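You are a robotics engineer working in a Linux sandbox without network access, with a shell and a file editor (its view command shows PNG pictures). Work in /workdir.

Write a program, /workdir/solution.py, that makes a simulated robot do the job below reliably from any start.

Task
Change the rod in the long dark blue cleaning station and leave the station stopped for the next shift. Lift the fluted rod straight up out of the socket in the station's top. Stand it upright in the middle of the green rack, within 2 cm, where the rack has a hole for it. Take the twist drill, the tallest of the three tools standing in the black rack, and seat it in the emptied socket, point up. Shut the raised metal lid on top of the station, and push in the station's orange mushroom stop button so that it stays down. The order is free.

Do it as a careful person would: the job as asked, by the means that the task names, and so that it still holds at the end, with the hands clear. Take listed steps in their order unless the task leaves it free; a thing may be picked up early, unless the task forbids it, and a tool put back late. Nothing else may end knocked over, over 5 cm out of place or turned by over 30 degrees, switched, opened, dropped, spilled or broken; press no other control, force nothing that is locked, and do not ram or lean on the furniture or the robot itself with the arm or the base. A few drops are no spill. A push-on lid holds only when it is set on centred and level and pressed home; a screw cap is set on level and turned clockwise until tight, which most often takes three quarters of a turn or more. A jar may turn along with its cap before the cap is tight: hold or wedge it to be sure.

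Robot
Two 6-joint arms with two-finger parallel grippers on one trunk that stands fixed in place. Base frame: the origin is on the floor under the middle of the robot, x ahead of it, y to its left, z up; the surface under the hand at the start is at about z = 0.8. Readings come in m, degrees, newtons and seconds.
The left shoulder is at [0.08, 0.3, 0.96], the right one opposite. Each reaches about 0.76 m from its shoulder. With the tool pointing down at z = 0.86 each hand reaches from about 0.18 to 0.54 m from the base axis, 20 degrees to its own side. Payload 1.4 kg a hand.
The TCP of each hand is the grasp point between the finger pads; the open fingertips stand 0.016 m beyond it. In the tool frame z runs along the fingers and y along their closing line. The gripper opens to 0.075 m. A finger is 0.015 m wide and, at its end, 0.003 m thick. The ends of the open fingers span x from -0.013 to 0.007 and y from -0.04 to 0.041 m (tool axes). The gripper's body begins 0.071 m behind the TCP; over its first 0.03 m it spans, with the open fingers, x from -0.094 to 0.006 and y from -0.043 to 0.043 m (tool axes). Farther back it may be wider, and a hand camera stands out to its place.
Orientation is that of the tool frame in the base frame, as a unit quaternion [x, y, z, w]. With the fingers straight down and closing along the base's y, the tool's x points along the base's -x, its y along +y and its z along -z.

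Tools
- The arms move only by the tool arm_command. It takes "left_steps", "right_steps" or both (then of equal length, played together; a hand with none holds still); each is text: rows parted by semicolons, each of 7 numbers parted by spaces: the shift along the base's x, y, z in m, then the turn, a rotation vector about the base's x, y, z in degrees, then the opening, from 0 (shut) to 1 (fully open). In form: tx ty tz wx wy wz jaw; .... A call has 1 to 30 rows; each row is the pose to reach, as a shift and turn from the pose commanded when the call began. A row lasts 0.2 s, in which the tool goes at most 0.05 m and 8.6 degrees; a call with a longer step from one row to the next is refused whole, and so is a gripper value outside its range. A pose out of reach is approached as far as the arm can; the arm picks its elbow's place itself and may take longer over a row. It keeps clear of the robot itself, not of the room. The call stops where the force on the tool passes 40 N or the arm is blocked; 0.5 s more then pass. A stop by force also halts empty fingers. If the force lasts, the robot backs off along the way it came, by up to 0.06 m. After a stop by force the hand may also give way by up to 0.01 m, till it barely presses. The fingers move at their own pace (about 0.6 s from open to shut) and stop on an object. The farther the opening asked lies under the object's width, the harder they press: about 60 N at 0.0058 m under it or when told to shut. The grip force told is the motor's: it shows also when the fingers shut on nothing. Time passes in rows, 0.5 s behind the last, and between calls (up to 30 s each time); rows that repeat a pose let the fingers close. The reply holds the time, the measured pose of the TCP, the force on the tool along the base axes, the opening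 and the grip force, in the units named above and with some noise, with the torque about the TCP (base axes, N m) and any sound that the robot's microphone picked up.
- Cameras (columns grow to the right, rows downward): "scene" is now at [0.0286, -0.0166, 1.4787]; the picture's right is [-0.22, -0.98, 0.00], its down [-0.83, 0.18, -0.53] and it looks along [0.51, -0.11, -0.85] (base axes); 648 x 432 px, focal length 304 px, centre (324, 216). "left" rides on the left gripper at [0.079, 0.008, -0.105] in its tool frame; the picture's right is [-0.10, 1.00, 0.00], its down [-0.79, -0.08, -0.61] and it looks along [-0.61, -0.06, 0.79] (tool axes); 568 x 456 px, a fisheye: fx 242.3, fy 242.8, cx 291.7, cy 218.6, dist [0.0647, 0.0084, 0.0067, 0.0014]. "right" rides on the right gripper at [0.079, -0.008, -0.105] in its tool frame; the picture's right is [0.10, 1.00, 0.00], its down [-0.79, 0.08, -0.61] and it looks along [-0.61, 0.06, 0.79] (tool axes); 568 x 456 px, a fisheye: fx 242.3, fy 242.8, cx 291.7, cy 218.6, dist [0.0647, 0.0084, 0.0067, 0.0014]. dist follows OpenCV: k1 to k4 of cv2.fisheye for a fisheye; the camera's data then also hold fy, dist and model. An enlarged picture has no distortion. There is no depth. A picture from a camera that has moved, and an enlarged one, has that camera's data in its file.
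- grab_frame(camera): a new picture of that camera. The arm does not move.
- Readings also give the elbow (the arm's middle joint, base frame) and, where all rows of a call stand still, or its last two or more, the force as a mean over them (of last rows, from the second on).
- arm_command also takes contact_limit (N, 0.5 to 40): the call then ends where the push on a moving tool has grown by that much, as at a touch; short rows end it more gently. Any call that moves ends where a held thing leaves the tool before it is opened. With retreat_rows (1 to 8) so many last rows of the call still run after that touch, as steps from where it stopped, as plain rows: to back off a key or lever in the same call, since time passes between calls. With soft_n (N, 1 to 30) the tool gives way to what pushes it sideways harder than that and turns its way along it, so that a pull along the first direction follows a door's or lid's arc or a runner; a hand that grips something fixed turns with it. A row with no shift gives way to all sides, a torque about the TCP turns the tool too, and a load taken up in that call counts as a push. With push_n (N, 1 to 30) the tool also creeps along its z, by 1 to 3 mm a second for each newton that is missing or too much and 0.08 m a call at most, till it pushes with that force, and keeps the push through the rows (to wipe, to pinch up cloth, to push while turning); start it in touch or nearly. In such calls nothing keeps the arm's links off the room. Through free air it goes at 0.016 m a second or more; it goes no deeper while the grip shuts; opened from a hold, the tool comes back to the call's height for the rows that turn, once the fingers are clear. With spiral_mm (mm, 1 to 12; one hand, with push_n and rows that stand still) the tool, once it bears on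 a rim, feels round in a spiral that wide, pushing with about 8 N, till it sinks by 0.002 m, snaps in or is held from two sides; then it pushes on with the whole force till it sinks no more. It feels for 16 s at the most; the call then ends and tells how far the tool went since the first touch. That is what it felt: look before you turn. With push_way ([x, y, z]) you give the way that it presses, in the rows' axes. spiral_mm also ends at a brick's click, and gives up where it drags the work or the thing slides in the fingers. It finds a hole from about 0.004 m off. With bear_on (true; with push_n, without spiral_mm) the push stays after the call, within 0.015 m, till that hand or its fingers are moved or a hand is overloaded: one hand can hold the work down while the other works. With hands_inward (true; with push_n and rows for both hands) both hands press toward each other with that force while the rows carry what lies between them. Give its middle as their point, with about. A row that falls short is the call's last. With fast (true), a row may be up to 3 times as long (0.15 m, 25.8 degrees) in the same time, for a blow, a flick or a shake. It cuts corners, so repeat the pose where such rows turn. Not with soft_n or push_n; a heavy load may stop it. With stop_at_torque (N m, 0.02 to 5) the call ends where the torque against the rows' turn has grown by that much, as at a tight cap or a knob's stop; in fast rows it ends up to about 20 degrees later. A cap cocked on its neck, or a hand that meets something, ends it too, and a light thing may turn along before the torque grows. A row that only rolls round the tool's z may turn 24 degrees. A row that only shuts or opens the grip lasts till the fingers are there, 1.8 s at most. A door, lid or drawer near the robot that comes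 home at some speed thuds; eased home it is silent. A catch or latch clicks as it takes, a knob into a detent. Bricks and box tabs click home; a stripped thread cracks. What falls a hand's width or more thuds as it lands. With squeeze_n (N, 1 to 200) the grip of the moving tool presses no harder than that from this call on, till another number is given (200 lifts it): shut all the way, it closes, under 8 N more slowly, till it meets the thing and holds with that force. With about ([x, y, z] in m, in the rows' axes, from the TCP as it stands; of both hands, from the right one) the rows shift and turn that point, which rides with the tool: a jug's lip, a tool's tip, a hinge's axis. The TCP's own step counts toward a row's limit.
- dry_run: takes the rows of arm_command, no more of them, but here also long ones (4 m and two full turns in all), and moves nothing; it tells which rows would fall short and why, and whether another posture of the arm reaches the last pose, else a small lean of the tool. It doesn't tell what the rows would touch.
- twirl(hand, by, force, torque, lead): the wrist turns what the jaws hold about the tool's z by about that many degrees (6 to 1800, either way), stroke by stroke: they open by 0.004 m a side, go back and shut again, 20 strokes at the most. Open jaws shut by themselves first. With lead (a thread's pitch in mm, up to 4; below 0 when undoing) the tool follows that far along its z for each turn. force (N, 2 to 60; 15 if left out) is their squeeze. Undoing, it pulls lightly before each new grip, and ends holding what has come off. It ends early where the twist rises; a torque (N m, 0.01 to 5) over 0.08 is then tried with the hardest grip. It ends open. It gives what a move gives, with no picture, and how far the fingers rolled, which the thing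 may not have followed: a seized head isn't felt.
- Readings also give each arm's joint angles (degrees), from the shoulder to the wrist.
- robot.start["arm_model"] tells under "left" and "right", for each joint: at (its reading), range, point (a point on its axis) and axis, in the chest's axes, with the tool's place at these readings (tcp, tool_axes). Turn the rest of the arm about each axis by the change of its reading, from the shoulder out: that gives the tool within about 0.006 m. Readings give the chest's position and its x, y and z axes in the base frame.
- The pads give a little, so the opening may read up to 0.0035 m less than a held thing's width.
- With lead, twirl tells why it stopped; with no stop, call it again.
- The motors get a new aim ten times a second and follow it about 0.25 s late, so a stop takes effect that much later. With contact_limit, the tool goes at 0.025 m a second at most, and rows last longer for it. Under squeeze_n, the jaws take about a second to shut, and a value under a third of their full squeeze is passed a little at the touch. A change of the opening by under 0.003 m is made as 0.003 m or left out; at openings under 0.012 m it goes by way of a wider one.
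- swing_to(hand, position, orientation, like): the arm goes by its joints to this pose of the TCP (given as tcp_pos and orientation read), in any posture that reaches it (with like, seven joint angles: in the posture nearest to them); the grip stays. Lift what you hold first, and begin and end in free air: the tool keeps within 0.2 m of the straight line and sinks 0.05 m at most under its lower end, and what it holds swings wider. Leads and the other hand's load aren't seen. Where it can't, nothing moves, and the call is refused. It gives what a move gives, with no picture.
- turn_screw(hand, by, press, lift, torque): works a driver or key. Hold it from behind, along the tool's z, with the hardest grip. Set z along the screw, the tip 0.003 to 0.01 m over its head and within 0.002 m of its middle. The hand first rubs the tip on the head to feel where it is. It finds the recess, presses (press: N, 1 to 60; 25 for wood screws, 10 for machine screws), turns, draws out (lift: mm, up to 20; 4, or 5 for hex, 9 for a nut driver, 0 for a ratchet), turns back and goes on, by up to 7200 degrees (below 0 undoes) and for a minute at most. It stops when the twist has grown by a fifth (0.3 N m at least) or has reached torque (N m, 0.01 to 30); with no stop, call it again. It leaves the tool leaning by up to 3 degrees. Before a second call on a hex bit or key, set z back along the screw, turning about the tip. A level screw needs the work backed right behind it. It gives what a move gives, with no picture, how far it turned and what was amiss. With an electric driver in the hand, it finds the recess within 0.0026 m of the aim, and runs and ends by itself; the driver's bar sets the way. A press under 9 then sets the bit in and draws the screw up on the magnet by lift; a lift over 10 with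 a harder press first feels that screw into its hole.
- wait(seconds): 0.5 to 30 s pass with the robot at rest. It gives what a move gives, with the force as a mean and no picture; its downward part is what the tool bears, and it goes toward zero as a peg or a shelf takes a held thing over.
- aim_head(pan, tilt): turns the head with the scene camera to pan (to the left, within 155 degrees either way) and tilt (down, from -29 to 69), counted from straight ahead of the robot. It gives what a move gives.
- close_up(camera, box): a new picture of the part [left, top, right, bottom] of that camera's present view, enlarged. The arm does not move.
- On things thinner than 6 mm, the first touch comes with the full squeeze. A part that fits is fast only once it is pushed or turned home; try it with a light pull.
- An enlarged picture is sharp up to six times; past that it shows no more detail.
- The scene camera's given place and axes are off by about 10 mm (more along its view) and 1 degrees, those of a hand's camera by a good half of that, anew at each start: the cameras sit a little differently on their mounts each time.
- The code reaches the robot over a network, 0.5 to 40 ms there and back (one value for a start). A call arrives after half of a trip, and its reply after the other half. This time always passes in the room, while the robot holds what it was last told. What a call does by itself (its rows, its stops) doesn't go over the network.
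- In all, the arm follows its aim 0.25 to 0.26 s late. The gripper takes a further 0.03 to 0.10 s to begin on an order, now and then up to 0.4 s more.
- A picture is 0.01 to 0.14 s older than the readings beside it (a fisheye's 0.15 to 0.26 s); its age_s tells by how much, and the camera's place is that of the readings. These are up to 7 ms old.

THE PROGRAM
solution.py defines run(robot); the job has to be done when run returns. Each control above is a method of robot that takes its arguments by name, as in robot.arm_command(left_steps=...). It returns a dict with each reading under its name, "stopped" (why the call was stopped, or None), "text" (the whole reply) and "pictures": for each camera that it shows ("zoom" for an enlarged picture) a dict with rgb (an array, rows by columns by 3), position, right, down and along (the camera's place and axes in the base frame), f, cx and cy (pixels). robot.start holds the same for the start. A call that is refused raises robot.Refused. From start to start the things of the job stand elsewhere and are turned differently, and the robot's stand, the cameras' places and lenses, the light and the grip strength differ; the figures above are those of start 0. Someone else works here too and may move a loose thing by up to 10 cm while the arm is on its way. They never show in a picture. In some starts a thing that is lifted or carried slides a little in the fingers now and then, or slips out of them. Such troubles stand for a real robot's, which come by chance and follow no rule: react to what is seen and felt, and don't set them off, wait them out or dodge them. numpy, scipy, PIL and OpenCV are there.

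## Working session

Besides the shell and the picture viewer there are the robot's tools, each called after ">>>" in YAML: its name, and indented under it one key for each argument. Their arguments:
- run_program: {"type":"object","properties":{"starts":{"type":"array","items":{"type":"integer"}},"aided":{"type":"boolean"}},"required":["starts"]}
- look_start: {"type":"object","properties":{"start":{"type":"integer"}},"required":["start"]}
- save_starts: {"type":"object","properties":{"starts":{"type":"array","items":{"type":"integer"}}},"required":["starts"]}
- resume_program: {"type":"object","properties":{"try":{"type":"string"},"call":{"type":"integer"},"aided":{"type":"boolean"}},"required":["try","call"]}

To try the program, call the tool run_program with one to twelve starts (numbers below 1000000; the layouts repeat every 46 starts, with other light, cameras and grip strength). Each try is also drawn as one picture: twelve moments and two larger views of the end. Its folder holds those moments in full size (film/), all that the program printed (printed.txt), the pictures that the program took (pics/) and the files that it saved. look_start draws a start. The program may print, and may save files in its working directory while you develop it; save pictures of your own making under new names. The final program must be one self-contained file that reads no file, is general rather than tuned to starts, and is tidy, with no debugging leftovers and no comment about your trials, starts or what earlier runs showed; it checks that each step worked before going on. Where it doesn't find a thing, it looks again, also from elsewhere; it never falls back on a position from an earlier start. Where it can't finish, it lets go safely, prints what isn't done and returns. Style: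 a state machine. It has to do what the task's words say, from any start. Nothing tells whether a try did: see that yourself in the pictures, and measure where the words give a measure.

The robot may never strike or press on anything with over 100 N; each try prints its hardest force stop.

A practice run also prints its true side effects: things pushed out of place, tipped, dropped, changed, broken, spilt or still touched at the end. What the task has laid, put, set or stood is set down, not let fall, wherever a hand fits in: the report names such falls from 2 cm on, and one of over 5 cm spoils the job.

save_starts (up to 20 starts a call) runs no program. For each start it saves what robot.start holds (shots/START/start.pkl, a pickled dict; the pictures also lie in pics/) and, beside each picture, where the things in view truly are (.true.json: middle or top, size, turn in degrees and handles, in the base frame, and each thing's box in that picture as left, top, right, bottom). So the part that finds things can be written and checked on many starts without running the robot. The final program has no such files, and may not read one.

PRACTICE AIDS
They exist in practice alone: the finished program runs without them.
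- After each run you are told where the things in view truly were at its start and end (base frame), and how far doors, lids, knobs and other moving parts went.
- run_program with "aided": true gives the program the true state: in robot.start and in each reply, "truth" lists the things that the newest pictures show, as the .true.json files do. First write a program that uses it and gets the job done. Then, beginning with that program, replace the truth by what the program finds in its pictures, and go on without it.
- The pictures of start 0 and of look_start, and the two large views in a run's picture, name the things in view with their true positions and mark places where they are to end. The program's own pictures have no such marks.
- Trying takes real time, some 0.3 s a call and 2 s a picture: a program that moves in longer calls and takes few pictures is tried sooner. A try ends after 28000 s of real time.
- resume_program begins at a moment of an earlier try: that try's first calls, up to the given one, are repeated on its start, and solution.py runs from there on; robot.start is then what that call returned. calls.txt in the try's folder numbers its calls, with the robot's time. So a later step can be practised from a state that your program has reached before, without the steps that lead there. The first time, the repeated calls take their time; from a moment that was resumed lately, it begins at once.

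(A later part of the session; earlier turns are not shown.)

```bash
cd /workdir; ls; ls runs | tail -20; wc -l src/*.py; cat dev/show.sh; cat dev/harness.py; cat solution.py
```

```text
__pycache__
dev
kin.py
kin2.py
mont.py
old
pics
runs
shots
solution.py
src
start0
tab.py
tab2.py
012_start12
012_start8
013_start12
013_start8
014_start0
014_start12
014_start20
014_start22
014_start25
014_start7
015_start1
015_start8
016_start1
016_start8
017_start1
017_start8
018_start1
018_start12
018_start2
018_start8
  206 src/p1_core.py
  365 src/p2_vision.py
  202 src/p3_arm.py
   79 src/p4_plan.py
  400 src/p5_job.py
 1252 total
#!/bin/bash
# show.sh run-glob pattern
for d in /workdir/runs/$1; do echo "== $(basename $d)"; grep -v "^ \|Traceback" $d/dbg.txt | sed 's/DBG //' | grep -E "$2" | cut -c1-${3:-130}; done
import pickle,os,sys,json,numpy as np,cv2,glob,time
np.set_printoptions(precision=4,suppress=True,linewidth=170)
class Logger:
    """Wraps the robot, keeps every call; hides the truth from the program."""
    def __init__(s,robot):
        s.robot=robot;s.Refused=robot.Refused;s.log=[];s.full=robot.start
        s.start={k:v for k,v in robot.start.items() if k!='truth'};s.truth={}
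        s.note(robot.start)
    def note(s,r):
        T=r.get('truth') or []
        if isinstance(T,dict):T=T['things']
        for t in T:s.truth[t['name']]=t
    def __getattr__(s,name):
        def f(**kw):
            try:r=getattr(s.robot,name)(**kw)
            except s.Refused as e:
                s.log.append((name,kw,('refused',str(e))));raise
            s.log.append((name,kw,pack(r)));s.note(r)
            return {k:v for k,v in r.items() if k!='truth'}
        return f
    def save(s):pickle.dump((pack(s.full),s.log),open('log.pkl','wb'))
def pack(r):
    r=dict(r);r['pictures']={c:{**p,'rgb':cv2.imencode('.png',p['rgb'],[cv2.IMWRITE_PNG_COMPRESSION,1])[1]} for c,p in r.get('pictures',{}).items()};return r
def unpack(r):
    r=dict(r);r['pictures']={c:{**p,'rgb':cv2.imdecode(p['rgb'],1)} for c,p in r['pictures'].items()};return r
def load(run):
    return pickle.load(open(run+'/log.pkl','rb'))
class End(BaseException):pass
class Replay:
    class Refused(Exception):pass
    def __init__(s,run):
        st,s.log=load(run);s.start=unpack(st);s.i=0;s.truth={};s.note(st)
    note=Logger.note
    def __getattr__(s,name):
        def f(**kw):
            if s.i>=len(s.log) or s.log[s.i][0]!=name:raise End(f'call {s.i+1} {name} vs {s.log[s.i][0] if s.i<len(s.log) else None}')
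            r=s.log[s.i][2];s.i+=1
            if isinstance(r,tuple):raise s.Refused(r[1])
            s.note(r);return unpack(r)
        return f
def source():
    return '\n\n'.join(open(f).read() for f in sorted(glob.glob('/workdir/src/p*.py')))
def module():
    import types
    src=source();m=types.ModuleType('prog');sys.modules['prog']=m
    path='/tmp/prog_%d.py'%os.getpid();open(path,'w').write(src)
    exec(compile(src,path,'exec'),m.__dict__);return m
import sys; sys.path.insert(0,'/workdir/dev')
from harness import *
import traceback, builtins
P=module()
def run(robot):
    robot=Logger(robot);out=open('dbg.txt','w');open('prog.py','w').write(source())
    def pr(*a):
        builtins.print(len(robot.log),*a,file=out,flush=True)
        if not str(a[0]).startswith('DBG'):builtins.print(*a)
    P.print=pr
    try: P.run(robot)
    except Exception as e: traceback.print_exc(file=out);out.flush();print('EXC',repr(e))
    finally: robot.save()
```

```bash
cd /workdir; cat src/p1_core.py src/p2_vision.py
```

```text
"""Changes the rod in the cleaning station, shuts its lid and presses its stop button."""
import copy
import itertools

import cv2
import numpy as np
from scipy import ndimage
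from scipy.optimize import least_squares
from scipy.spatial.transform import Rotation

UP = np.array([0.0, 0.0, 1.0])
TABLE = 0.8

# The arm: shoulder, link lengths, joint ranges, stiffness (N m / rad) and friction as an angle,
# which at the shoulder grows with each metre of reach.
SHOULDER = np.array([0.06, 0.3, 0.96])
SHOULDER_OUT, UPPER_ARM, WRIST = 0.02, 0.264, 0.0738
FOREARM = np.array([-0.06, 0.0, 0.245])
HAND = np.array([0.044, 0.0, 0.1665])
JOINT_LOW = np.radians([-148, -88, 25, -88, -88, -118])
JOINT_HIGH = np.radians([148, 118, 175, 88, 88, 118])
STIFFNESS = np.array([80.0, 80.0, 80.0, 10.0, 10.0, 10.0])
FRICTION = np.radians([0.2, 0.0, 0.5, 0.5, 0.2, 0.25])
FRICTION_BY_REACH = np.radians([0.0, 1.4, 0.0, 0.0, 0.0, 0.0])
FULL_OPENING = 0.075


class Trouble(Exception):
    """A step did not work out."""


def unit(v):
    return v / np.linalg.norm(v, axis=-1, keepdims=True)


def turn(rotvec):
    return Rotation.from_rotvec(rotvec).as_matrix()


def rotvec(matrix):
    return Rotation.from_matrix(matrix).as_rotvec()


def spin(axis, angle):
    """The rotation about the x, y or z axis (0, 1, 2)."""
    i, j = (axis + 1) % 3, (axis + 2) % 3
    matrix = np.eye(3)
    matrix[i, i] = matrix[j, j] = np.cos(angle)
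    matrix[j, i] = np.sin(angle)
    matrix[i, j] = -matrix[j, i]
    return matrix


def align(a, b):
    """The shortest rotation that takes direction a to direction b."""
    axis = np.cross(a, b)
    size = np.linalg.norm(axis)
    return turn(axis * np.arctan2(size, a @ b) / max(size, 1e-12))


def facing(heading, pitch):
    """Tool axes for fingers that point along a heading, pitched below level (degrees)."""
    return spin(2, np.radians(heading)) @ spin(1, np.radians(90 + pitch))


def level(heading):
    return np.array([np.cos(np.radians(heading)), np.sin(np.radians(heading)), 0.0])


class Frame:
    """The place and axes of a thing."""

    def __init__(self, origin, axes=None):
        self.origin = np.array(origin, float)
        self.axes = np.eye(3) if axes is None else axes

    def __call__(self, local):
        return self.origin + np.asarray(local, float) @ self.axes.T

    def __mul__(self, other):
        return Frame(self(other.origin), self.axes @ other.axes)

    def local(self, points):
        return (np.asarray(points, float) - self.origin) @ self.axes

    def inverse(self):
        return Frame(self.local(np.zeros(3)), self.axes.T)

    def moved(self, change):
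        """This frame shifted and turned along its own axes."""
        return self * Frame(change[:3], turn(change[3:]))

    def shifted(self, shift):
        return Frame(self.origin + shift, self.axes)

    @property
    def up(self):
        return self.axes[:, 2]


def chain(side, q):
    """The tool's frame, and each joint's place and axis at these joint angles."""
    base = spin(2, q[0])
    first = SHOULDER * [1, side, 1]
    shoulder = first + base[:, 0] * SHOULDER_OUT
    elbow = shoulder + (base @ spin(1, q[1]))[:, 2] * UPPER_ARM
    wrist = elbow + base @ spin(1, q[1] + q[2]) @ FOREARM
    link = base @ spin(1, q[1] + q[2] + q[3])
    hand = wrist + link[:, 2] * WRIST
    axes = link @ spin(0, q[4]) @ spin(2, q[5])
    places = np.array([first, shoulder, elbow, wrist, hand, hand])
    hinges = np.array([UP, base[:, 1], base[:, 1], base[:, 1], link[:, 0], axes[:, 2]])
    return Frame(hand + axes @ HAND, axes), places, hinges


def jacobian(side, q, point):
    _, places, hinges = chain(side, q)
    return np.vstack([np.cross(hinges, point - places).T, hinges.T])


def solve(side, tool):
    """Joint angles for a tool pose, or None where the arm is too short."""
    hand = tool(-HAND) - SHOULDER * [1, side, 1]
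    swivel = np.arctan2(hand[1], hand[0])
    local = spin(2, -swivel) @ tool.axes
    pitch = (np.arctan2(local[0, 2], local[2, 2]) + np.pi / 2) % (2 * np.pi) - np.pi / 2
    out = np.hypot(hand[0], hand[1]) - SHOULDER_OUT - WRIST * np.sin(pitch)
    rise = hand[2] - WRIST * np.cos(pitch)
    fore = np.linalg.norm(FOREARM)
    cosine = (out ** 2 + rise ** 2 - UPPER_ARM ** 2 - fore ** 2) / (2 * UPPER_ARM * fore)
    if abs(cosine) > 1:
        return None
    bend = np.arccos(cosine)
    lean = np.arctan2(out, rise) - np.arctan2(fore * np.sin(bend), UPPER_ARM + fore * cosine)
    elbow = bend - np.arctan2(FOREARM[0], FOREARM[2])
    return np.array([swivel, lean, elbow, pitch - lean - elbow,
                     -np.arcsin(local[1, 2]), np.arctan2(local[1, 0], local[1, 1])])


def leeway(q):
    """Degrees left to the nearest joint limit."""
    return -90.0 if q is None else np.degrees(min((q - JOINT_LOW).min(), (JOINT_HIGH - q).min()))


class View:
    """A picture with the place and the lens of the camera that took it."""

    def __init__(self, picture):
        self.rgb = picture['rgb'].astype(np.float32)
        axes = np.array([picture['right'], picture['down'], picture['along']]).T
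        self.camera = Frame(picture['position'], Rotation.from_matrix(axes).as_matrix())
        self.focal = np.array([picture['f'], picture.get('fy', picture['f'])])
        self.centre = np.array([picture['cx'], picture['cy']]) - 0.5
        self.bulge = np.array(picture['dist']) if picture.get('model') == 'fisheye' else None
        self.size = np.array(self.rgb.shape[1::-1])

    def bent(self, angle):
        return angle * np.polyval(np.r_[self.bulge[::-1], 1.0], angle ** 2)

    def project(self, points):
        local = self.camera.local(points)
        if self.bulge is None:
            return local[..., :2] / np.maximum(local[..., 2:], 1e-6) * self.focal + self.centre
        off = np.linalg.norm(local[..., :2], axis=-1, keepdims=True) + 1e-12
        angle = np.minimum(np.arctan2(off, local[..., 2:]), 1.5)
        return local[..., :2] * self.bent(angle) / off * self.focal + self.centre

    def rays(self, pixels):
        flat = (np.asarray(pixels, float) - self.centre) / self.focal
        off = np.linalg.norm(flat, axis=-1, keepdims=True) + 1e-12
        if self.bulge is None:
            angle = np.arctan(off)
        else:
            table = np.linspace(0, 1.5, 600)
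            angle = np.interp(off, self.bent(table), table)
        return np.concatenate([flat / off * np.sin(angle), np.cos(angle)], -1) @ self.camera.axes.T

    def meet(self, pixels, frame):
        """Where the rays of these pixels meet a frame's x-y plane, in that frame."""
        rays, eye = self.rays(pixels) @ frame.axes, frame.local(self.camera.origin)
        return eye - rays * eye[2] / rays[..., 2:]

    def carried(self, motion):
        """The same picture, with the camera's place moved."""
        other = copy.copy(self)
        other.camera = motion * self.camera
        return other

    def box(self, points, least):
        """A square of the picture round these points, at least so many pixels wide."""
        pixels = self.project(points).reshape(-1, 2)
        low, high = np.clip(pixels.min(0), 0, self.size), np.clip(pixels.max(0), 0, self.size)
        half = np.minimum(max(least, (high - low).max()), self.size) / 2
        middle = np.clip((low + high) / 2, half, self.size - half)
        return [int(v) for v in np.r_[middle - half, middle + half]]

    def shows(self, pixels, border=2):
        inside = ((pixels > border) & (pixels < self.size - 1 - border)).all(-1)
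        if self.bulge is not None:
            inside &= np.linalg.norm((pixels - self.centre) / self.focal, axis=-1) < 1.15
        return inside

    def sample(self, pixels):
        pixels = pixels.astype(np.float32)
        return cv2.remap(self.rgb, pixels[..., 0], pixels[..., 1], cv2.INTER_LINEAR,
                         borderMode=cv2.BORDER_REPLICATE)
# The racks: spacing of the holes, their bore and chamfer, and the height of the top.
PITCH, BORE, CHAMFER, RACK_TOP = 0.038, 0.0055, 0.0008, TABLE + 0.034

# The station: height of its top, the ring round the socket, the stop button with its disc, and the
# socket's place as seen from that button along the station's own axes.
STATION_TOP = TABLE + 0.0745
RING_RADIUS, RING_WALL = 0.01255, 0.0004
DISC_RADIUS, CAP_RADIUS, CAP_HEIGHT, CAP_TRAVEL = 0.036, 0.0213, 0.03, 0.006
BUTTON_TO_SOCKET = np.array([0.046, 0.398, 0.0])

ROD_RADIUS = 0.005
FINGERTIPS = np.array([[0.004, -0.039, 0.016], [0.004, 0.039, 0.016]])

# Colour blends that tell a thing from its surroundings.
BRIGHT = np.array([0.33, 0.34, 0.33])
GREY_ON_BLUE = np.array([1.0, 0.0, -0.75])
YELLOW = np.array([0.3, 0.7, -1.0])
ORANGE = np.array([1.0, -1.0, 0.0])

# How far a frame may be off along and about its own axes.
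LOOSE = np.array([0.03, 0.03, 0.03, 0.1, 0.1, 0.3])
FROM_HEAD = np.array([0.1, 0.1, 0.01, 0.01, 0.01, 0.3])
TIGHT = np.array([0.002, 0.004, 0.002, 0.02, 0.004, 0.02])


def circle(count):
    angles = np.arange(count) * 2 * np.pi / count
    return np.stack([np.cos(angles), np.sin(angles), np.zeros(count)], 1)


def overhead(view, frame, half, cell):
    """The picture laid onto a frame's x-y plane: colours, what the picture covers, and local places."""
    along = [np.arange(-h, h + cell / 2, cell) for h in np.broadcast_to(half, 2)]
    local = np.stack(np.meshgrid(*along, [0.0], indexing='ij'), -1)[:, :, 0]
    pixels = view.project(frame(local))
    return view.sample(pixels), view.shows(pixels), local


def mean_under(image, mask):
    return cv2.filter2D(image.astype(np.float32), -1, (mask / mask.sum()).astype(np.float32))


def peaks(score, apart, least):
    """Indices of the local maxima of a score, the best first."""
    found = np.argwhere((score == ndimage.maximum_filter(score, apart)) & (score > least))
    return found[np.argsort(-score[tuple(found.T)])]


def settle(frame, misses, spread, scale, guess=None):
    """The frame near this one that makes misses(frame) small; spread is how far it may be off."""
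    hop = frame.inverse() * (guess or frame)
    fit = least_squares(lambda x: np.r_[misses(frame.moved(x * spread)), x * scale],
                        np.r_[hop.origin, rotvec(hop.axes)] / spread, loss='soft_l1', f_scale=scale, max_nfev=40)
    return frame.moved(fit.x * spread)


def outward(view, frame, points, tangents):
    """Pixels of the points of an anticlockwise outline, and its outward normals there."""
    pixels = view.project(frame(points))
    along = unit(view.project(frame(points + 1e-4 * tangents)) - pixels)
    return pixels, along[..., ::-1] * [-1, 1]


def edge_offsets(view, pixels, normals, reach, contrast):
    """How far along each normal the strongest edge lies, in pixels, and its strength; zero for none."""
    offsets = np.arange(-reach - 3, reach + 3.1, 0.5)
    across = pixels[:, None] + normals[:, None] * offsets[:, None]
    strip = np.mean([view.sample(across + k * normals[:, None, ::-1] * [-1, 1]) for k in (-1, 0, 1)], 0)
    strength = contrast(2 * ndimage.gaussian_filter1d(strip, 2.0, axis=1, order=1)[:, 6:-6])
    top = strength.argmax(1)
    inner = np.clip(top, 1, strength.shape[1] - 2)
    before, peak, after = (strength[np.arange(len(top)), inner + k] for k in (-1, 0, 1))
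    shift = 0.5 * (after - before) / np.maximum(2 * peak - before - after, 1e-6)
    return offsets[inner + 6] + np.clip(shift, -1, 1) * 0.5, peak * (top == inner)


def fit_outline(view, frame, outline, contrast, reach, spread):
    """Fits a thing to its outline in a picture. Gives its frame, and which points of the outline were seen.

    outline(eye) gives points and tangents in the thing's frame; contrast rates a colour change outward.
    The search goes by reach across, up and along the line of sight.
    """
    points, tangents = outline(frame.local(view.camera.origin))
    pixels, normals = outward(view, frame, points, tangents)
    way = frame(points.mean(0)) - view.camera.origin
    sight, across = unit(way), unit(np.cross(frame.up, way))
    pixel = np.linalg.norm(way) / view.focal[0]
    blur = max(1.2, max(reach[:2]) / pixel / 20)
    steps = np.array([1, 1, 1.5 * view.focal[0] / np.ptp(pixels, axis=0).max()]) * pixel * blur
    counts = (np.array(reach) / steps).astype(int)
    shifts = np.stack(np.meshgrid(*[np.arange(-n, n + 1) for n in counts]), -1).reshape(-1, 3) * steps
    shifts = shifts @ [across, np.cross(sight, across), sight]
    smooth = copy.copy(view)
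    smooth.rgb = cv2.GaussianBlur(view.rgb, (0, 0), blur)
    scores = []
    for some in np.array_split(shifts, len(shifts) // 2000 + 1):
        trial = view.project(frame(points) + some[:, None])
        change = smooth.sample(trial + normals * blur) - smooth.sample(trial - normals * blur)
        scores.append(np.sqrt(np.maximum(contrast(change), 0) * view.shows(trial)).mean(1))
    fitted = frame.shifted(shifts[np.argmax(np.concatenate(scores))])
    for window in (2 * blur + 2, 3, 2.5):
        points, tangents = outline(fitted.local(view.camera.origin))
        pixels, normals = outward(view, fitted, points, tangents)
        offset, strength = edge_offsets(view, pixels, normals, window, contrast)
        seen = view.shows(pixels) & (strength > max(1.0, 0.15 * np.percentile(strength, 80)))
        found = pixels + normals * offset[:, None]

        def misses(trial):
            return np.sum((view.project(trial(points)) - found) * normals, 1) * seen

        fitted = settle(frame, misses, spread, 0.4, fitted)
    return fitted, seen & (np.abs(misses(fitted)) < 0.8)


def brighter(change):
    return change @ BRIGHT


def disc_outline(radius):
    def outline(eye):
        spokes = circle(72)
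        return spokes * radius - RING_WALL * np.outer(spokes @ eye > 0, UP), np.cross(UP, spokes)
    return outline


def rod_outline(eye, low, high):
    """Both flanks of an upright rod between two heights, then the near side of its lower end."""
    toward, aside = np.arctan2(eye[1], eye[0]), np.arccos(ROD_RADIUS / np.hypot(eye[0], eye[1]))
    heights = np.linspace(low + 0.0012, high, 20)
    angles = toward + np.r_[np.repeat([aside, -aside], 20), np.linspace(-1, 1, 20)]
    spokes = np.c_[np.cos(angles), np.sin(angles), np.zeros(60)]
    points = spokes * ROD_RADIUS + np.outer(np.r_[heights, heights, np.full(20, low)], UP)
    return points, np.vstack([np.repeat([UP, -UP], 20, 0), np.cross(UP, spokes[40:])])


def fit_foot(view, foot, play):
    """Where a held rod's foot is, which may have slid and swung by play; None if it is not made out.

    The rod mirrors the plain surface under it, darker; its width there tells its distance.
    """
    fitted, seen = fit_outline(view, foot, lambda eye: rod_outline(eye, 0.0, 0.013), brighter,
                               (0.003, play, play), np.array([play, 0.003, play, 0.002, 1e-5, 1e-5]))
    print('DBG foot', seen.reshape(3, -1).mean(1), np.round(1000 * foot.local(fitted.origin), 1))
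    return fitted.origin if seen.reshape(3, -1).mean(1).min() > 0.4 else None


def stands_in(view, mouth):
    """Whether the picture shows the flanks of a rod that stands in a hole."""
    _, seen = fit_outline(view, mouth, lambda eye: [part[:40] for part in rod_outline(eye, 0.003, 0.014)],
                          brighter, (0.0015, 0, 0), np.array([0.001, 0.001, 1e-4, 0.02, 0.002, 1e-4]))
    print('DBG stands', seen.reshape(2, -1).mean(1))
    return seen.reshape(2, -1).mean(1).min() > 0.5


def dark_spots(view, frame, half):
    """Hole-sized dark spots on a frame's plane: local places and the colour round each."""
    cell = 0.001
    colour, seen, local = overhead(view, frame, half, cell)
    shade = np.log(colour.max(-1) + 6)
    across, down = np.mgrid[-12:13, -12:13] * cell
    radius, angle = np.hypot(across, down) / (BORE + CHAMFER), np.arctan2(down, across)
    ring = (radius > 1.3) & (radius < 1.8)
    around = np.sort([mean_under(shade, ring & (np.cos(angle - k * np.pi / 4) > 0.9)) for k in range(8)], 0)
    score = (around[0] + around[1]) / 2 - mean_under(shade, radius < 0.62)
    found = tuple(peaks(score * ndimage.binary_erosion(seen, iterations=8), 15, 0.18)[:80].T)
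    return local[found], mean_under(colour, ring)[found]


def greenness(colour):
    return (colour[..., 1] - np.maximum(colour[..., 0], colour[..., 2])) / (colour[..., 1] + 10)


def match_grid(spots, columns, rows, slack):
    """The best grid of holes among the spots: which spots, and their cells counted from the middle."""
    best = (0.0, [], [])
    flat = spots[:, :2]
    terms = np.c_[flat, np.ones(len(flat))]
    last = np.array([columns - 1, rows - 1])
    for corner in flat:
        steps = flat - corner
        near = steps[np.abs(np.log(np.linalg.norm(steps, axis=1) / PITCH + 1e-9)) < slack]
        for a, b in itertools.permutations(near, 2):
            if (a[0] * b[1] - a[1] * b[0]) < np.cos(1.2 * slack) * np.linalg.norm(a) * np.linalg.norm(b):
                continue
            cells = steps @ np.linalg.inv([a, b])
            for tolerance in (0.2, 0.25, 0.2):
                whole = np.round(cells)
                hit = (np.linalg.norm(cells - whole, axis=1) < tolerance) & (np.abs(whole).max(1) <= 3)
                cells = terms @ np.linalg.lstsq(terms[hit], whole[hit], rcond=None)[0]
            worth = hit * (1 - 2 * np.linalg.norm(cells - whole, axis=1))
            for start in itertools.product(range(1 - columns, 1), range(1 - rows, 1)):
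                index = whole - start
                inside = hit & (index >= 0).all(1) & (index <= last).all(1)
                if worth[inside].sum() > best[0] and (np.ptp(index[inside], axis=0) == last).all():
                    best = (worth[inside].sum(), np.flatnonzero(inside), index[inside] - last / 2)
    return best[1:]


class Rack:
    """A block with a grid of holes. Its frame lies in the middle of its top; tools maps holes to heights."""

    top, depth = RACK_TOP, 0.026

    def __init__(self, name, rows, green):
        self.name, self.rows, self.green = name, rows, green
        self.holes = np.array([[i - 1, j - (rows - 1) / 2, 0] for i in range(3) for j in range(rows)]) * PITCH
        self.half = np.array([3, rows]) * PITCH / 2 + 0.001
        self.frame, self.tools, self.overview = None, {}, None

    def find(self, view, near, half, slack, spread):
        """The rack's frame if the picture shows it within half of the frame near, else None."""
        spots, colours = dark_spots(view, near, half)
        spots = spots[(greenness(colours) > 0.1) == self.green]
        used, cells = match_grid(spots, 3, self.rows, slack)
        if len(used) < self.rows + 3:
            return None
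        model, places = np.c_[cells * PITCH, np.zeros(len(cells))], spots[used]
        product = (model - model.mean(0)).T @ (places - places.mean(0))
        angle = np.arctan2(product[0, 1] - product[1, 0], product[0, 0] + product[1, 1])
        frame = Frame(near(places.mean(0) - spin(2, angle) @ model.mean(0)), near.axes @ spin(2, angle))
        pixels = view.project(near(places))
        frame = settle(frame, lambda f: (view.project(f(model)) - pixels).ravel(), spread, 1.0)
        if np.median(np.linalg.norm(view.meet(pixels, frame) - model, axis=1)) > 0.002:
            return None
        alike = np.pi / 2 if self.rows == 3 else np.pi
        return frame * Frame(np.zeros(3), spin(2, -alike * np.round(angle / alike)))

    def outline(self, eye):
        """The edge of each hole's dark part: its bore, or its rim where that hides the chamfer."""
        spokes = circle(16)
        hidden = ((eye - self.holes) @ spokes.T > eye[2])[..., None]
        points = self.holes[:, None] + spokes * BORE + CHAMFER * np.where(hidden, spokes, -UP)
        return points.reshape(-1, 3), np.tile(np.cross(UP, spokes), (len(self.holes), 1))

    def refine(self, view, near, reach, spread):
        """The frame fitted to the holes in the picture, or None if they don't bear it out."""
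        frame, seen = fit_outline(view, near, self.outline, brighter, reach, spread)
        print('DBG holes', seen.reshape(-1, 16).sum(1), np.round(1000 * near.local(frame.origin), 1))
        return frame if (seen.reshape(-1, 16).mean(1) > 0.6).sum() >= 4 else None

    def measure_tools(self, views):
        """Tells the height of what stands in each hole from pictures taken from different sides.

        A tool breaks up the plain ground over its hole in each of them, and ends in a tip that glints.
        """
        heights, offsets = np.arange(0.014, 0.095, 0.001), np.linspace(-0.0065, 0.0065, 27)
        self.tools = {}
        for index, hole in enumerate(self.holes):
            busy, glint = [], []
            for view, frame in views:
                aside = unit(np.cross(UP, frame.local(view.camera.origin) - hole))
                pixels = view.project(frame(hole + heights[:, None, None] * UP + offsets[:, None] * aside))
                shade = ndimage.gaussian_filter(np.log(view.sample(pixels) @ BRIGHT + 15), 0.7)
                core = ndimage.uniform_filter1d(shade[:, 8:-8].mean(1), 5)
                shown = view.shows(pixels).all(1)
                busy.append(np.where(shown, np.ptp(shade, axis=1), np.inf))
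                glint.append(np.where(shown, core - np.roll(core, 11), np.inf))
            filled = np.cumsum(np.where(np.min(busy, 0) > 0.2, 1, -2)).argmax()
            if filled > 18:
                self.tools[index] = heights[18 + np.min(glint, 0)[18:filled + 1].argmax()] + 0.003


class Socket:
    """The socket in the station's top, known by the steel ring round it. Its frame has the station's axes."""

    name, top, depth = 'socket', STATION_TOP, 0.0185
    holes = np.zeros((1, 3))

    def __init__(self):
        self.frame, self.tools = None, {}

    @staticmethod
    def fit(view, near, reach, spread):
        def contrast(change):
            return -change @ GREY_ON_BLUE + 0.3 * np.linalg.norm(change, axis=-1)

        frame, seen = fit_outline(view, near, disc_outline(RING_RADIUS), contrast, reach, spread)
        print('DBG ring', round(seen.mean(), 2), np.round(1000 * near.local(frame.origin), 1))
        return Frame(frame.origin, align(near.up, frame.up) @ near.axes), seen.mean()

    def refine(self, view, near, reach, spread):
        """The frame fitted to the ring in the picture, or None if it doesn't bear it out."""
        frame, share = self.fit(view, near, reach, spread)
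        return frame if share > 0.5 else None

    def find(self, view, near, half, spread):
        """The ring's frame within half of the frame near, or None."""
        cell = 0.001
        colour, seen, local = overhead(view, near, half + 0.02, cell)
        across, down = np.mgrid[-20:21, -20:21] * cell
        radius, angle = np.hypot(across, down) / RING_RADIUS, np.arctan2(down, across)
        grey, steps = colour @ GREY_ON_BLUE, []
        for k in range(8):
            sector = np.cos(angle - k * np.pi / 4) > 0.9
            steps.append(mean_under(grey, sector & (abs(radius - 0.75) < 0.13))
                         - mean_under(grey, sector & (abs(radius - 1.35) < 0.2)))
        score = np.sort(steps, 0)[1:4].mean(0) * seen
        fits = [self.fit(view, Frame(near(local[tuple(index)]), near.axes), (0.002, 0.002, 0.02), spread)
                for index in peaks(score, 15, 5)[:3]]
        frame, share = max(fits, key=lambda fit: fit[1], default=(None, 0))
        return frame if share > 0.6 else None


def yellowish(colour):
    red, green, blue = np.moveaxis(colour, -1, 0)
    return (blue < 0.8 * green) & (green > 0.75 * red) & (red > 0.8 * green) & (green > 90)


def find_button(view, near, half, spread):
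    """The frame of the yellow disc under the orange stop button within half of the frame near, or None."""
    cell = 0.003
    colour, seen, local = overhead(view, near, np.add(half, 0.06), cell)
    red, green, blue = np.moveaxis(colour, -1, 0)
    radius = np.hypot(*np.mgrid[-29:30, -29:30]) * cell

    def share(mask, low, high):
        ring = (radius >= low) & (radius < high)
        return mean_under(mask & seen, ring) / np.maximum(mean_under(seen, ring), 0.5)

    score = (share(yellowish(colour), 0.02, 0.035) * share(blue > 1.1 * red, 0.042, 0.052)
             * (share((red > 1.2 * green) & (red > 1.4 * blue) & (red > 110), 0, 0.085) > 0.02))
    for index in peaks(score, 15, 0.15)[:2]:
        frame, rim = fit_outline(view, Frame(near(local[tuple(index)]), near.axes), disc_outline(DISC_RADIUS),
                                 lambda change: -change @ YELLOW, (0.012, 0.012, 0.03), spread)
        print('DBG disc', round(rim.mean(), 2), round(score[tuple(index)], 2))
        if rim.mean() > 0.45:
            return Frame(frame.origin, align(near.up, frame.up) @ near.axes)
    return None


def cap_height(view, disc):
    """How high the top of the orange cap stands over its disc, from the cap's far outline."""
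    rim = circle(48) * CAP_RADIUS
    rim = rim[rim @ unit(disc.local(view.camera.origin) * [1, 1, 0]) < -0.5 * CAP_RADIUS]
    heights = np.arange(0.012, 0.036, 0.0002)
    orange = view.sample(view.project(disc(rim + heights[:, None, None] * UP))) @ ORANGE
    return heights[np.argmin(ndimage.gaussian_filter1d(orange.mean(1), 2, order=1))]


def station_turn(view, button):
    """The station's turn about the vertical, from the front edge of its blue body."""
    near = Frame(button + [-0.05, 0.3, 0])
    colour, seen, local = overhead(view, near, (0.2, 0.3), 0.004)
    blue = (colour[..., 2] > 1.45 * colour[..., 0] + 4) & (colour[..., 2] > colour[..., 1]) & seen
    blue = ndimage.binary_opening(blue, np.ones((3, 3)))
    front = local[blue.argmax(0), np.arange(blue.shape[1])][blue.any(0)]
    if len(front) < 40:
        return 0.0
    gap = len(front) // 2
    steps = front[gap:] - front[:-gap]
    return -np.median(np.arctan2(steps[:, 0], steps[:, 1]))


def find_fingertips(shade, middle):
    """Pixels of the open fingertips left and right of a column, where shade is 1 for the ground; or None."""
    labels, _ = ndimage.label(ndimage.binary_opening(shade < 0.65, np.ones((3, 3))))
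    lower = labels[-len(labels) // 3:]
    sizes = np.bincount(lower.ravel(), minlength=labels.max() + 1)
    rows, columns = np.nonzero((labels > 0) & (sizes[labels] > 500))
    tips = []
    for side in (columns < middle, columns > middle):
        if not side.any():
            return None
        tips.append([columns[side & (rows <= rows[side].min() + 3)].mean(), rows[side].min()])
    return np.array(tips)
```

```bash
cd /workdir; cat src/p3_arm.py src/p4_plan.py
```

```text
class Rig:
    """The robot with its latest readings, what it has heard, and its head camera."""

    def __init__(self, robot):
        self.robot = robot
        self.readings = dict(robot.start)
        self.sounds = []

    def call(self, name, **arguments):
        try:
            reply = getattr(self.robot, name)(**arguments)
        except self.robot.Refused as refusal:
            raise Trouble(f'{name} was refused: {refusal}') from refusal
        self.readings.update(reply)
        self.sounds += [line for line in reply['text'].splitlines() if line.startswith('heard')]
        return reply

    def heard(self, sound):
        return any(sound in line for line in self.sounds)

    def picture(self, camera, box=None):
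        if box is None:
            return View(self.call('grab_frame', camera=camera)['pictures'][camera])
        return View(self.call('close_up', camera=camera, box=box)['pictures']['zoom'])

    def head(self, pan, tilt):
        self.call('aim_head', pan=float(pan), tilt=float(tilt))
        return self.picture('scene')


class Arm:
    """One arm with its camera. Poses are true ones, as far as the camera has told the errors of the readings."""

    def __init__(self, rig, name):
        self.rig, self.name = rig, name
        self.side = 1 if name == 'left' else -1
        self.signs = np.array([-self.side, 1, 1, 1, -self.side, -self.side])
        self.bias = np.zeros(6)
        self.mount = np.zeros(3)
        self.evidence = []
        self.aim = self.read()
        self.way = np.zeros(6)
        self.load, self.bearer = 0.0, np.zeros(3)
        self.opening = FULL_OPENING
        self.lens = View(rig.robot.start['pictures'][name]).carried(self.tool().inverse())

    def read(self):
        """The motors' angles, sharpened by the finer reading of the TCP."""
        told = np.array(self.rig.readings[self.name + '_joint angles'])[[0, 1, 3, 4, 5, 6]]
        q = np.radians(told - [0, 0, 0, 0, 90, 0]) * self.signs
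        tcp = chain(self.side, q)[0].origin
        shifts = jacobian(self.side, q, tcp)[:3]
        miss = self.rig.readings[self.name + '_tcp_pos'] - tcp
        return q + shifts.T @ np.linalg.solve(shifts @ shifts.T + 0.01 * np.eye(3), miss)

    def joints(self):
        return self.read() + self.bias

    def tool(self, q=None):
        return chain(self.side, self.joints() if q is None else q)[0]

    def width(self):
        return self.rig.readings[self.name + '_grip_width']

    def look(self, points=None, least=95):
        """A picture from the hand, enlarged round the points if there are any."""
        tool = self.tool() * Frame(self.mount)
        box = None if points is None else self.lens.carried(tool).box(points, least)
        return self.rig.picture(self.name, box).carried(tool * self.tool(self.read()).inverse())

    def find_camera(self):
        """Looks at the open fingertips against the ceiling, to tell where the camera really sits."""
        shade = 0
        for index, (swivel, wrist) in enumerate([(40, -15), (40, -27), (30, -5), (50, -35), (20, -20)]):
            self.swing(np.radians([swivel * self.side, -20, 100, wrist, 0, 0]))
            tool = self.tool()
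            view = self.look(tool(FINGERTIPS * [1, 1.5, 1]))
            bright = cv2.GaussianBlur(view.rgb.max(-1), (0, 0), 0.7)
            shade = np.maximum(shade, bright / np.percentile(bright[:len(bright) // 2], 25))
            tips = find_fingertips(shade, view.project(tool(FINGERTIPS.mean(0)))[0]) if index else None
            if tips is not None:
                fit = least_squares(lambda shift: (view.project(tool(FINGERTIPS - shift)) - tips).ravel(), np.zeros(3))
                if np.abs(fit.fun).max() < 4 and np.linalg.norm(fit.x) < 0.045:
                    self.mount = fit.x
                    return
        raise Trouble(f'the {self.name} fingertips were not made out')

    def learn(self, frame, height):
        """Works a level thing of known height, just seen, into the joints' errors; gives its frame anew."""
        held = self.tool().inverse() * frame
        moves = jacobian(self.side, self.joints(), frame.origin)[[4, 3, 2]] * [[1], [-1], [1]]
        misses = np.r_[-frame.up[:2], height - frame.origin[2]] + moves @ self.bias
        self.evidence.append(np.c_[moves, misses] / [[0.008], [0.008], [0.002]])
        rows = np.vstack(self.evidence + [np.c_[np.diag(1 / np.radians([1, 1, 1, 2, 2, 2])), np.zeros(6)]])
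        self.bias = np.linalg.lstsq(rows[:, :6], rows[:, 6], rcond=None)[0]
        return self.tool() * held

    def play(self, aims):
        """Sends these motor aims as rows, split where a step is too long. Tells why it stopped, if it did."""
        rows = []
        for last, aim in zip([self.aim] + aims, aims):
            for parts in itertools.count(1):
                steps = [last + (aim - last) * k / parts for k in range(parts + 1)]
                hops = [self.tool(a).inverse() * self.tool(b) for a, b in zip(steps, steps[1:])]
                if all(np.linalg.norm(h.origin) < 0.045 and np.linalg.norm(rotvec(h.axes)) < 0.14 for h in hops):
                    break
            rows += steps[1:]
        for first in range(0, len(rows), 30):
            start, batch = self.tool(self.aim), rows[first:first + 30]
            table = [[*(tool.origin - start.origin), *np.degrees(rotvec(tool.axes @ start.axes.T)),
                      self.opening / FULL_OPENING] for tool in map(self.tool, batch)]
            text = '; '.join(' '.join(f'{value:.6f}' for value in row) for row in table)
            stopped = self.rig.call('arm_command', **{self.name + '_steps': text})['stopped']
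            if stopped:
                self.aim, self.way, self.load = self.read(), np.zeros(6), 0.0
                return stopped
            self.aim = batch[-1]
        return None

    def lead(self, q):
        """How far the motors' aim must lie ahead of the joints, for their friction and for the load."""
        tool = self.tool(q)
        reach = np.linalg.norm((tool.origin - SHOULDER * [1, self.side, 1])[:2])
        give = jacobian(self.side, q, tool(self.bearer))[2] / STIFFNESS
        return self.way * (FRICTION + FRICTION_BY_REACH * reach) + self.load * give

    def follow(self, path, afresh=False):
        """Takes the joints along a path.

        What the motors now lag beyond their lead is kept up on short moves, and dropped if the move starts afresh.
        """
        at, aims = self.joints(), []
        lag = 0 if afresh else np.clip(self.aim - self.read() - self.lead(at), -0.035, 0.035)
        for q in path:
            moving = np.abs(q - at) > 0.001
            self.way = np.where(moving, np.sign(q - at), self.way)
            at = np.where(moving, q, at)
            aims.append(np.clip(at - self.bias + lag + self.lead(at), JOINT_LOW, JOINT_HIGH))
        stopped = self.play(aims + aims[-1:])
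        if stopped:
            raise Trouble(f'the {self.name} arm was stopped: {stopped}')

    def bear(self, load, bearer=np.zeros(3), rows=3):
        """Makes a point of the tool bear so many newtons, or press down if under zero. Tells of a stop."""
        before = self.lead(self.joints())
        self.load, self.bearer = load, bearer
        change = self.lead(self.joints()) - before
        return self.play([self.aim + change * k / rows for k in range(1, rows + 1)])

    def steer(self, held, goal, rise_weight=1.0):
        """One small step that brings a held frame to the goal's place and its up to the goal's.

        A joint that turns back must cross its friction, which is never exact, so it rather stays.
        """
        q = self.joints()
        foot = self.tool() * held
        weights = np.array([1, 1, rise_weight, 0.03, 0.03])
        miss = np.r_[goal.origin - foot.origin, np.cross(foot.up, goal.up)[:2]] * weights
        moves = jacobian(self.side, q, foot.origin)[:5] * weights[:, None]
        effort = np.array([0.15, 0.02, 0.02, 0.015, 0.015, 0.03])
        options = []
        for free in itertools.product((0, 1), repeat=6):
            some = moves * free
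            change = np.linalg.solve(some.T @ some + np.diag(effort ** 2), some.T @ miss)
            doubt = np.linalg.norm(moves, axis=0) * np.where(change * self.way < 0, 0.003, 0.0005) * free
            options.append((np.sum(np.r_[moves @ change - miss, effort * change, doubt] ** 2), change))
        self.follow([q + min(options, key=lambda option: option[0])[1]])

    def reach(self, tool):
        q = solve(self.side, tool)
        if q is None or leeway(q - self.bias) < 0.5:
            raise Trouble(f'the {self.name} arm cannot reach {np.round(tool.origin, 3)}')
        return q

    def line(self, goal, step=0.02):
        """Moves the tool along a straight line."""
        start = self.tool()
        hop = start.inverse() * goal
        change = np.r_[hop.origin, rotvec(hop.axes)]
        count = int(max(np.linalg.norm(change[:3]) / step, np.linalg.norm(change[3:]) / 0.09)) + 1
        self.follow([self.reach(start.moved(change * k / count)) for k in range(1, count + 1)])

    def swing(self, *goals):
        """Moves all joints evenly to each set of angles in turn, easing in and out."""
        path = []
        for start, goal in zip((self.joints(),) + goals, goals):
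            count = int(np.abs(goal - start).max() / 0.07) + 2
            path += [start + (goal - start) * (1 - np.cos(np.pi * k / count)) / 2 for k in range(1, count + 1)]
        self.follow(path, afresh=True)

    def grip(self, opening):
        self.opening = opening
        self.play([self.aim] * 5)

    def anchor(self, q):
        """Swings to these motor angles by the robot's own planner, which makes the aim known exactly."""
        tool = self.tool(q)
        told = np.degrees(q * self.signs) + [0, 0, 0, 0, 90, 0]
        self.rig.call('swing_to', hand=self.name, position=tool.origin.tolist(),
                      orientation=Rotation.from_matrix(tool.axes).as_quat().tolist(),
                      like=np.insert(told, 2, 0.0).tolist())
        self.aim, self.way = q.copy(), np.zeros(6)
ROD_LENGTH, DRILL_LENGTH, ROD_WEIGHT = 0.1, 0.089, 1.0
GRIP_BELOW_TOP, GRIP_OPENING = 0.012, 0.03
TIP = FINGERTIPS.mean(0)

# Balls (x, y, z, radius in the tool frame) that cover the camera, its stalk, the gripper and the fingers.
HAND_BALLS = np.array([[0.085, 0, -0.113, 0.017], [0.06, 0, -0.11, 0.012], [0.035, 0, -0.11, 0.012],
                       *([-0.005, y, -0.085, 0.02] for y in (-0.045, -0.015, 0.015, 0.045)),
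                       *([-0.005, y, -0.045, 0.014] for y in (-0.025, 0.025)),
                       *([-0.002, y, z, 0.009] for y in (-0.015, 0.015) for z in (-0.018, 0.007)),
                       [-0.03, 0, -0.13, 0.04], [-0.044, 0, -0.19, 0.04]])


def grasp(length, pitch):
    """The frame of a rod's foot in the tool frame, when the rod is held near its top by fingers of this pitch."""
    axes = facing(0, pitch).T
    return Frame(-(length - GRIP_BELOW_TOP) * axes[:, 2], axes)


def headed(frame, heading):
    """The frame with the same place and up, and its x along a heading."""
    return Frame(frame.origin, align(UP, frame.up) @ spin(2, np.radians(heading)))


def bearing(side, point):
    """The heading from a shoulder to a point."""
    return np.degrees(np.arctan2(point[1] - SHOULDER[1] * side, point[0] - SHOULDER[0]))


def folded(swivel):
    return np.r_[swivel, np.radians([-20, 115, 50, 0, 0])]


def raised(q, degrees):
    """Joint angles with the hand lifted."""
    return np.clip(q + np.radians([0, -0.3, -1, 0.8, 0, 0]) * degrees, JOINT_LOW + 0.08, JOINT_HIGH - 0.08)


def block(frame, low, high):
    return frame, np.array(low), np.array(high)


def clearance(tool, blocks, balls=HAND_BALLS):
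    """The least distance from the balls on the tool to the blocks."""
    centres = tool(balls[:, :3])
    gaps = [np.linalg.norm(np.maximum(np.maximum(low - frame.local(centres), frame.local(centres) - high), 0), axis=1)
            for frame, low, high in blocks]
    return (np.min(gaps, 0) - balls[:, 3]).min()


class Hole:
    """One hole of a rack, or the socket."""

    def __init__(self, holder, index):
        self.holder, self.index = holder, index

    def mouth(self, heading=0.0):
        frame = self.holder.frame
        return headed(Frame(frame(self.holder.holes[self.index]), frame.axes), heading)

    def pose(self, held, heading, height, back=0.0):
        """The tool's pose with a held rod's foot at a height over the mouth."""
        return self.mouth(heading) * Frame([-back, 0, height]) * held.inverse()

    def best_heading(self, arm, held, blocks):
        """The best heading for working a rod at this hole, after its score: under zero where none will do."""
        best = (-99.0, 0.0)
        others = [self.holder.frame(self.holder.holes[index]) for index in self.holder.tools if index != self.index]
        for heading in bearing(arm.side, self.mouth().origin) + np.arange(-125, 126, 2.5):
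            tools = [self.pose(held, heading, height) for height in (-self.holder.depth, 0.02)]
            joints = [solve(arm.side, tool) for tool in tools]
            if any(q is None for q in joints):
                continue
            room = min(leeway(q - arm.bias) for q in joints)
            gap = min(clearance(tool, blocks) for tool in tools)
            score = min(room - 2, 1000 * gap - 3, 10) + min(gap, 0.04) * 50 - abs(joints[0][4])
            for ahead, beside, _ in map(self.mouth(heading).local, others):
                score -= max(0.0, 1 - abs(beside) / 0.022) * (8 if ahead < 0 else 3)
            best = max(best, (score, heading))
        return best
```

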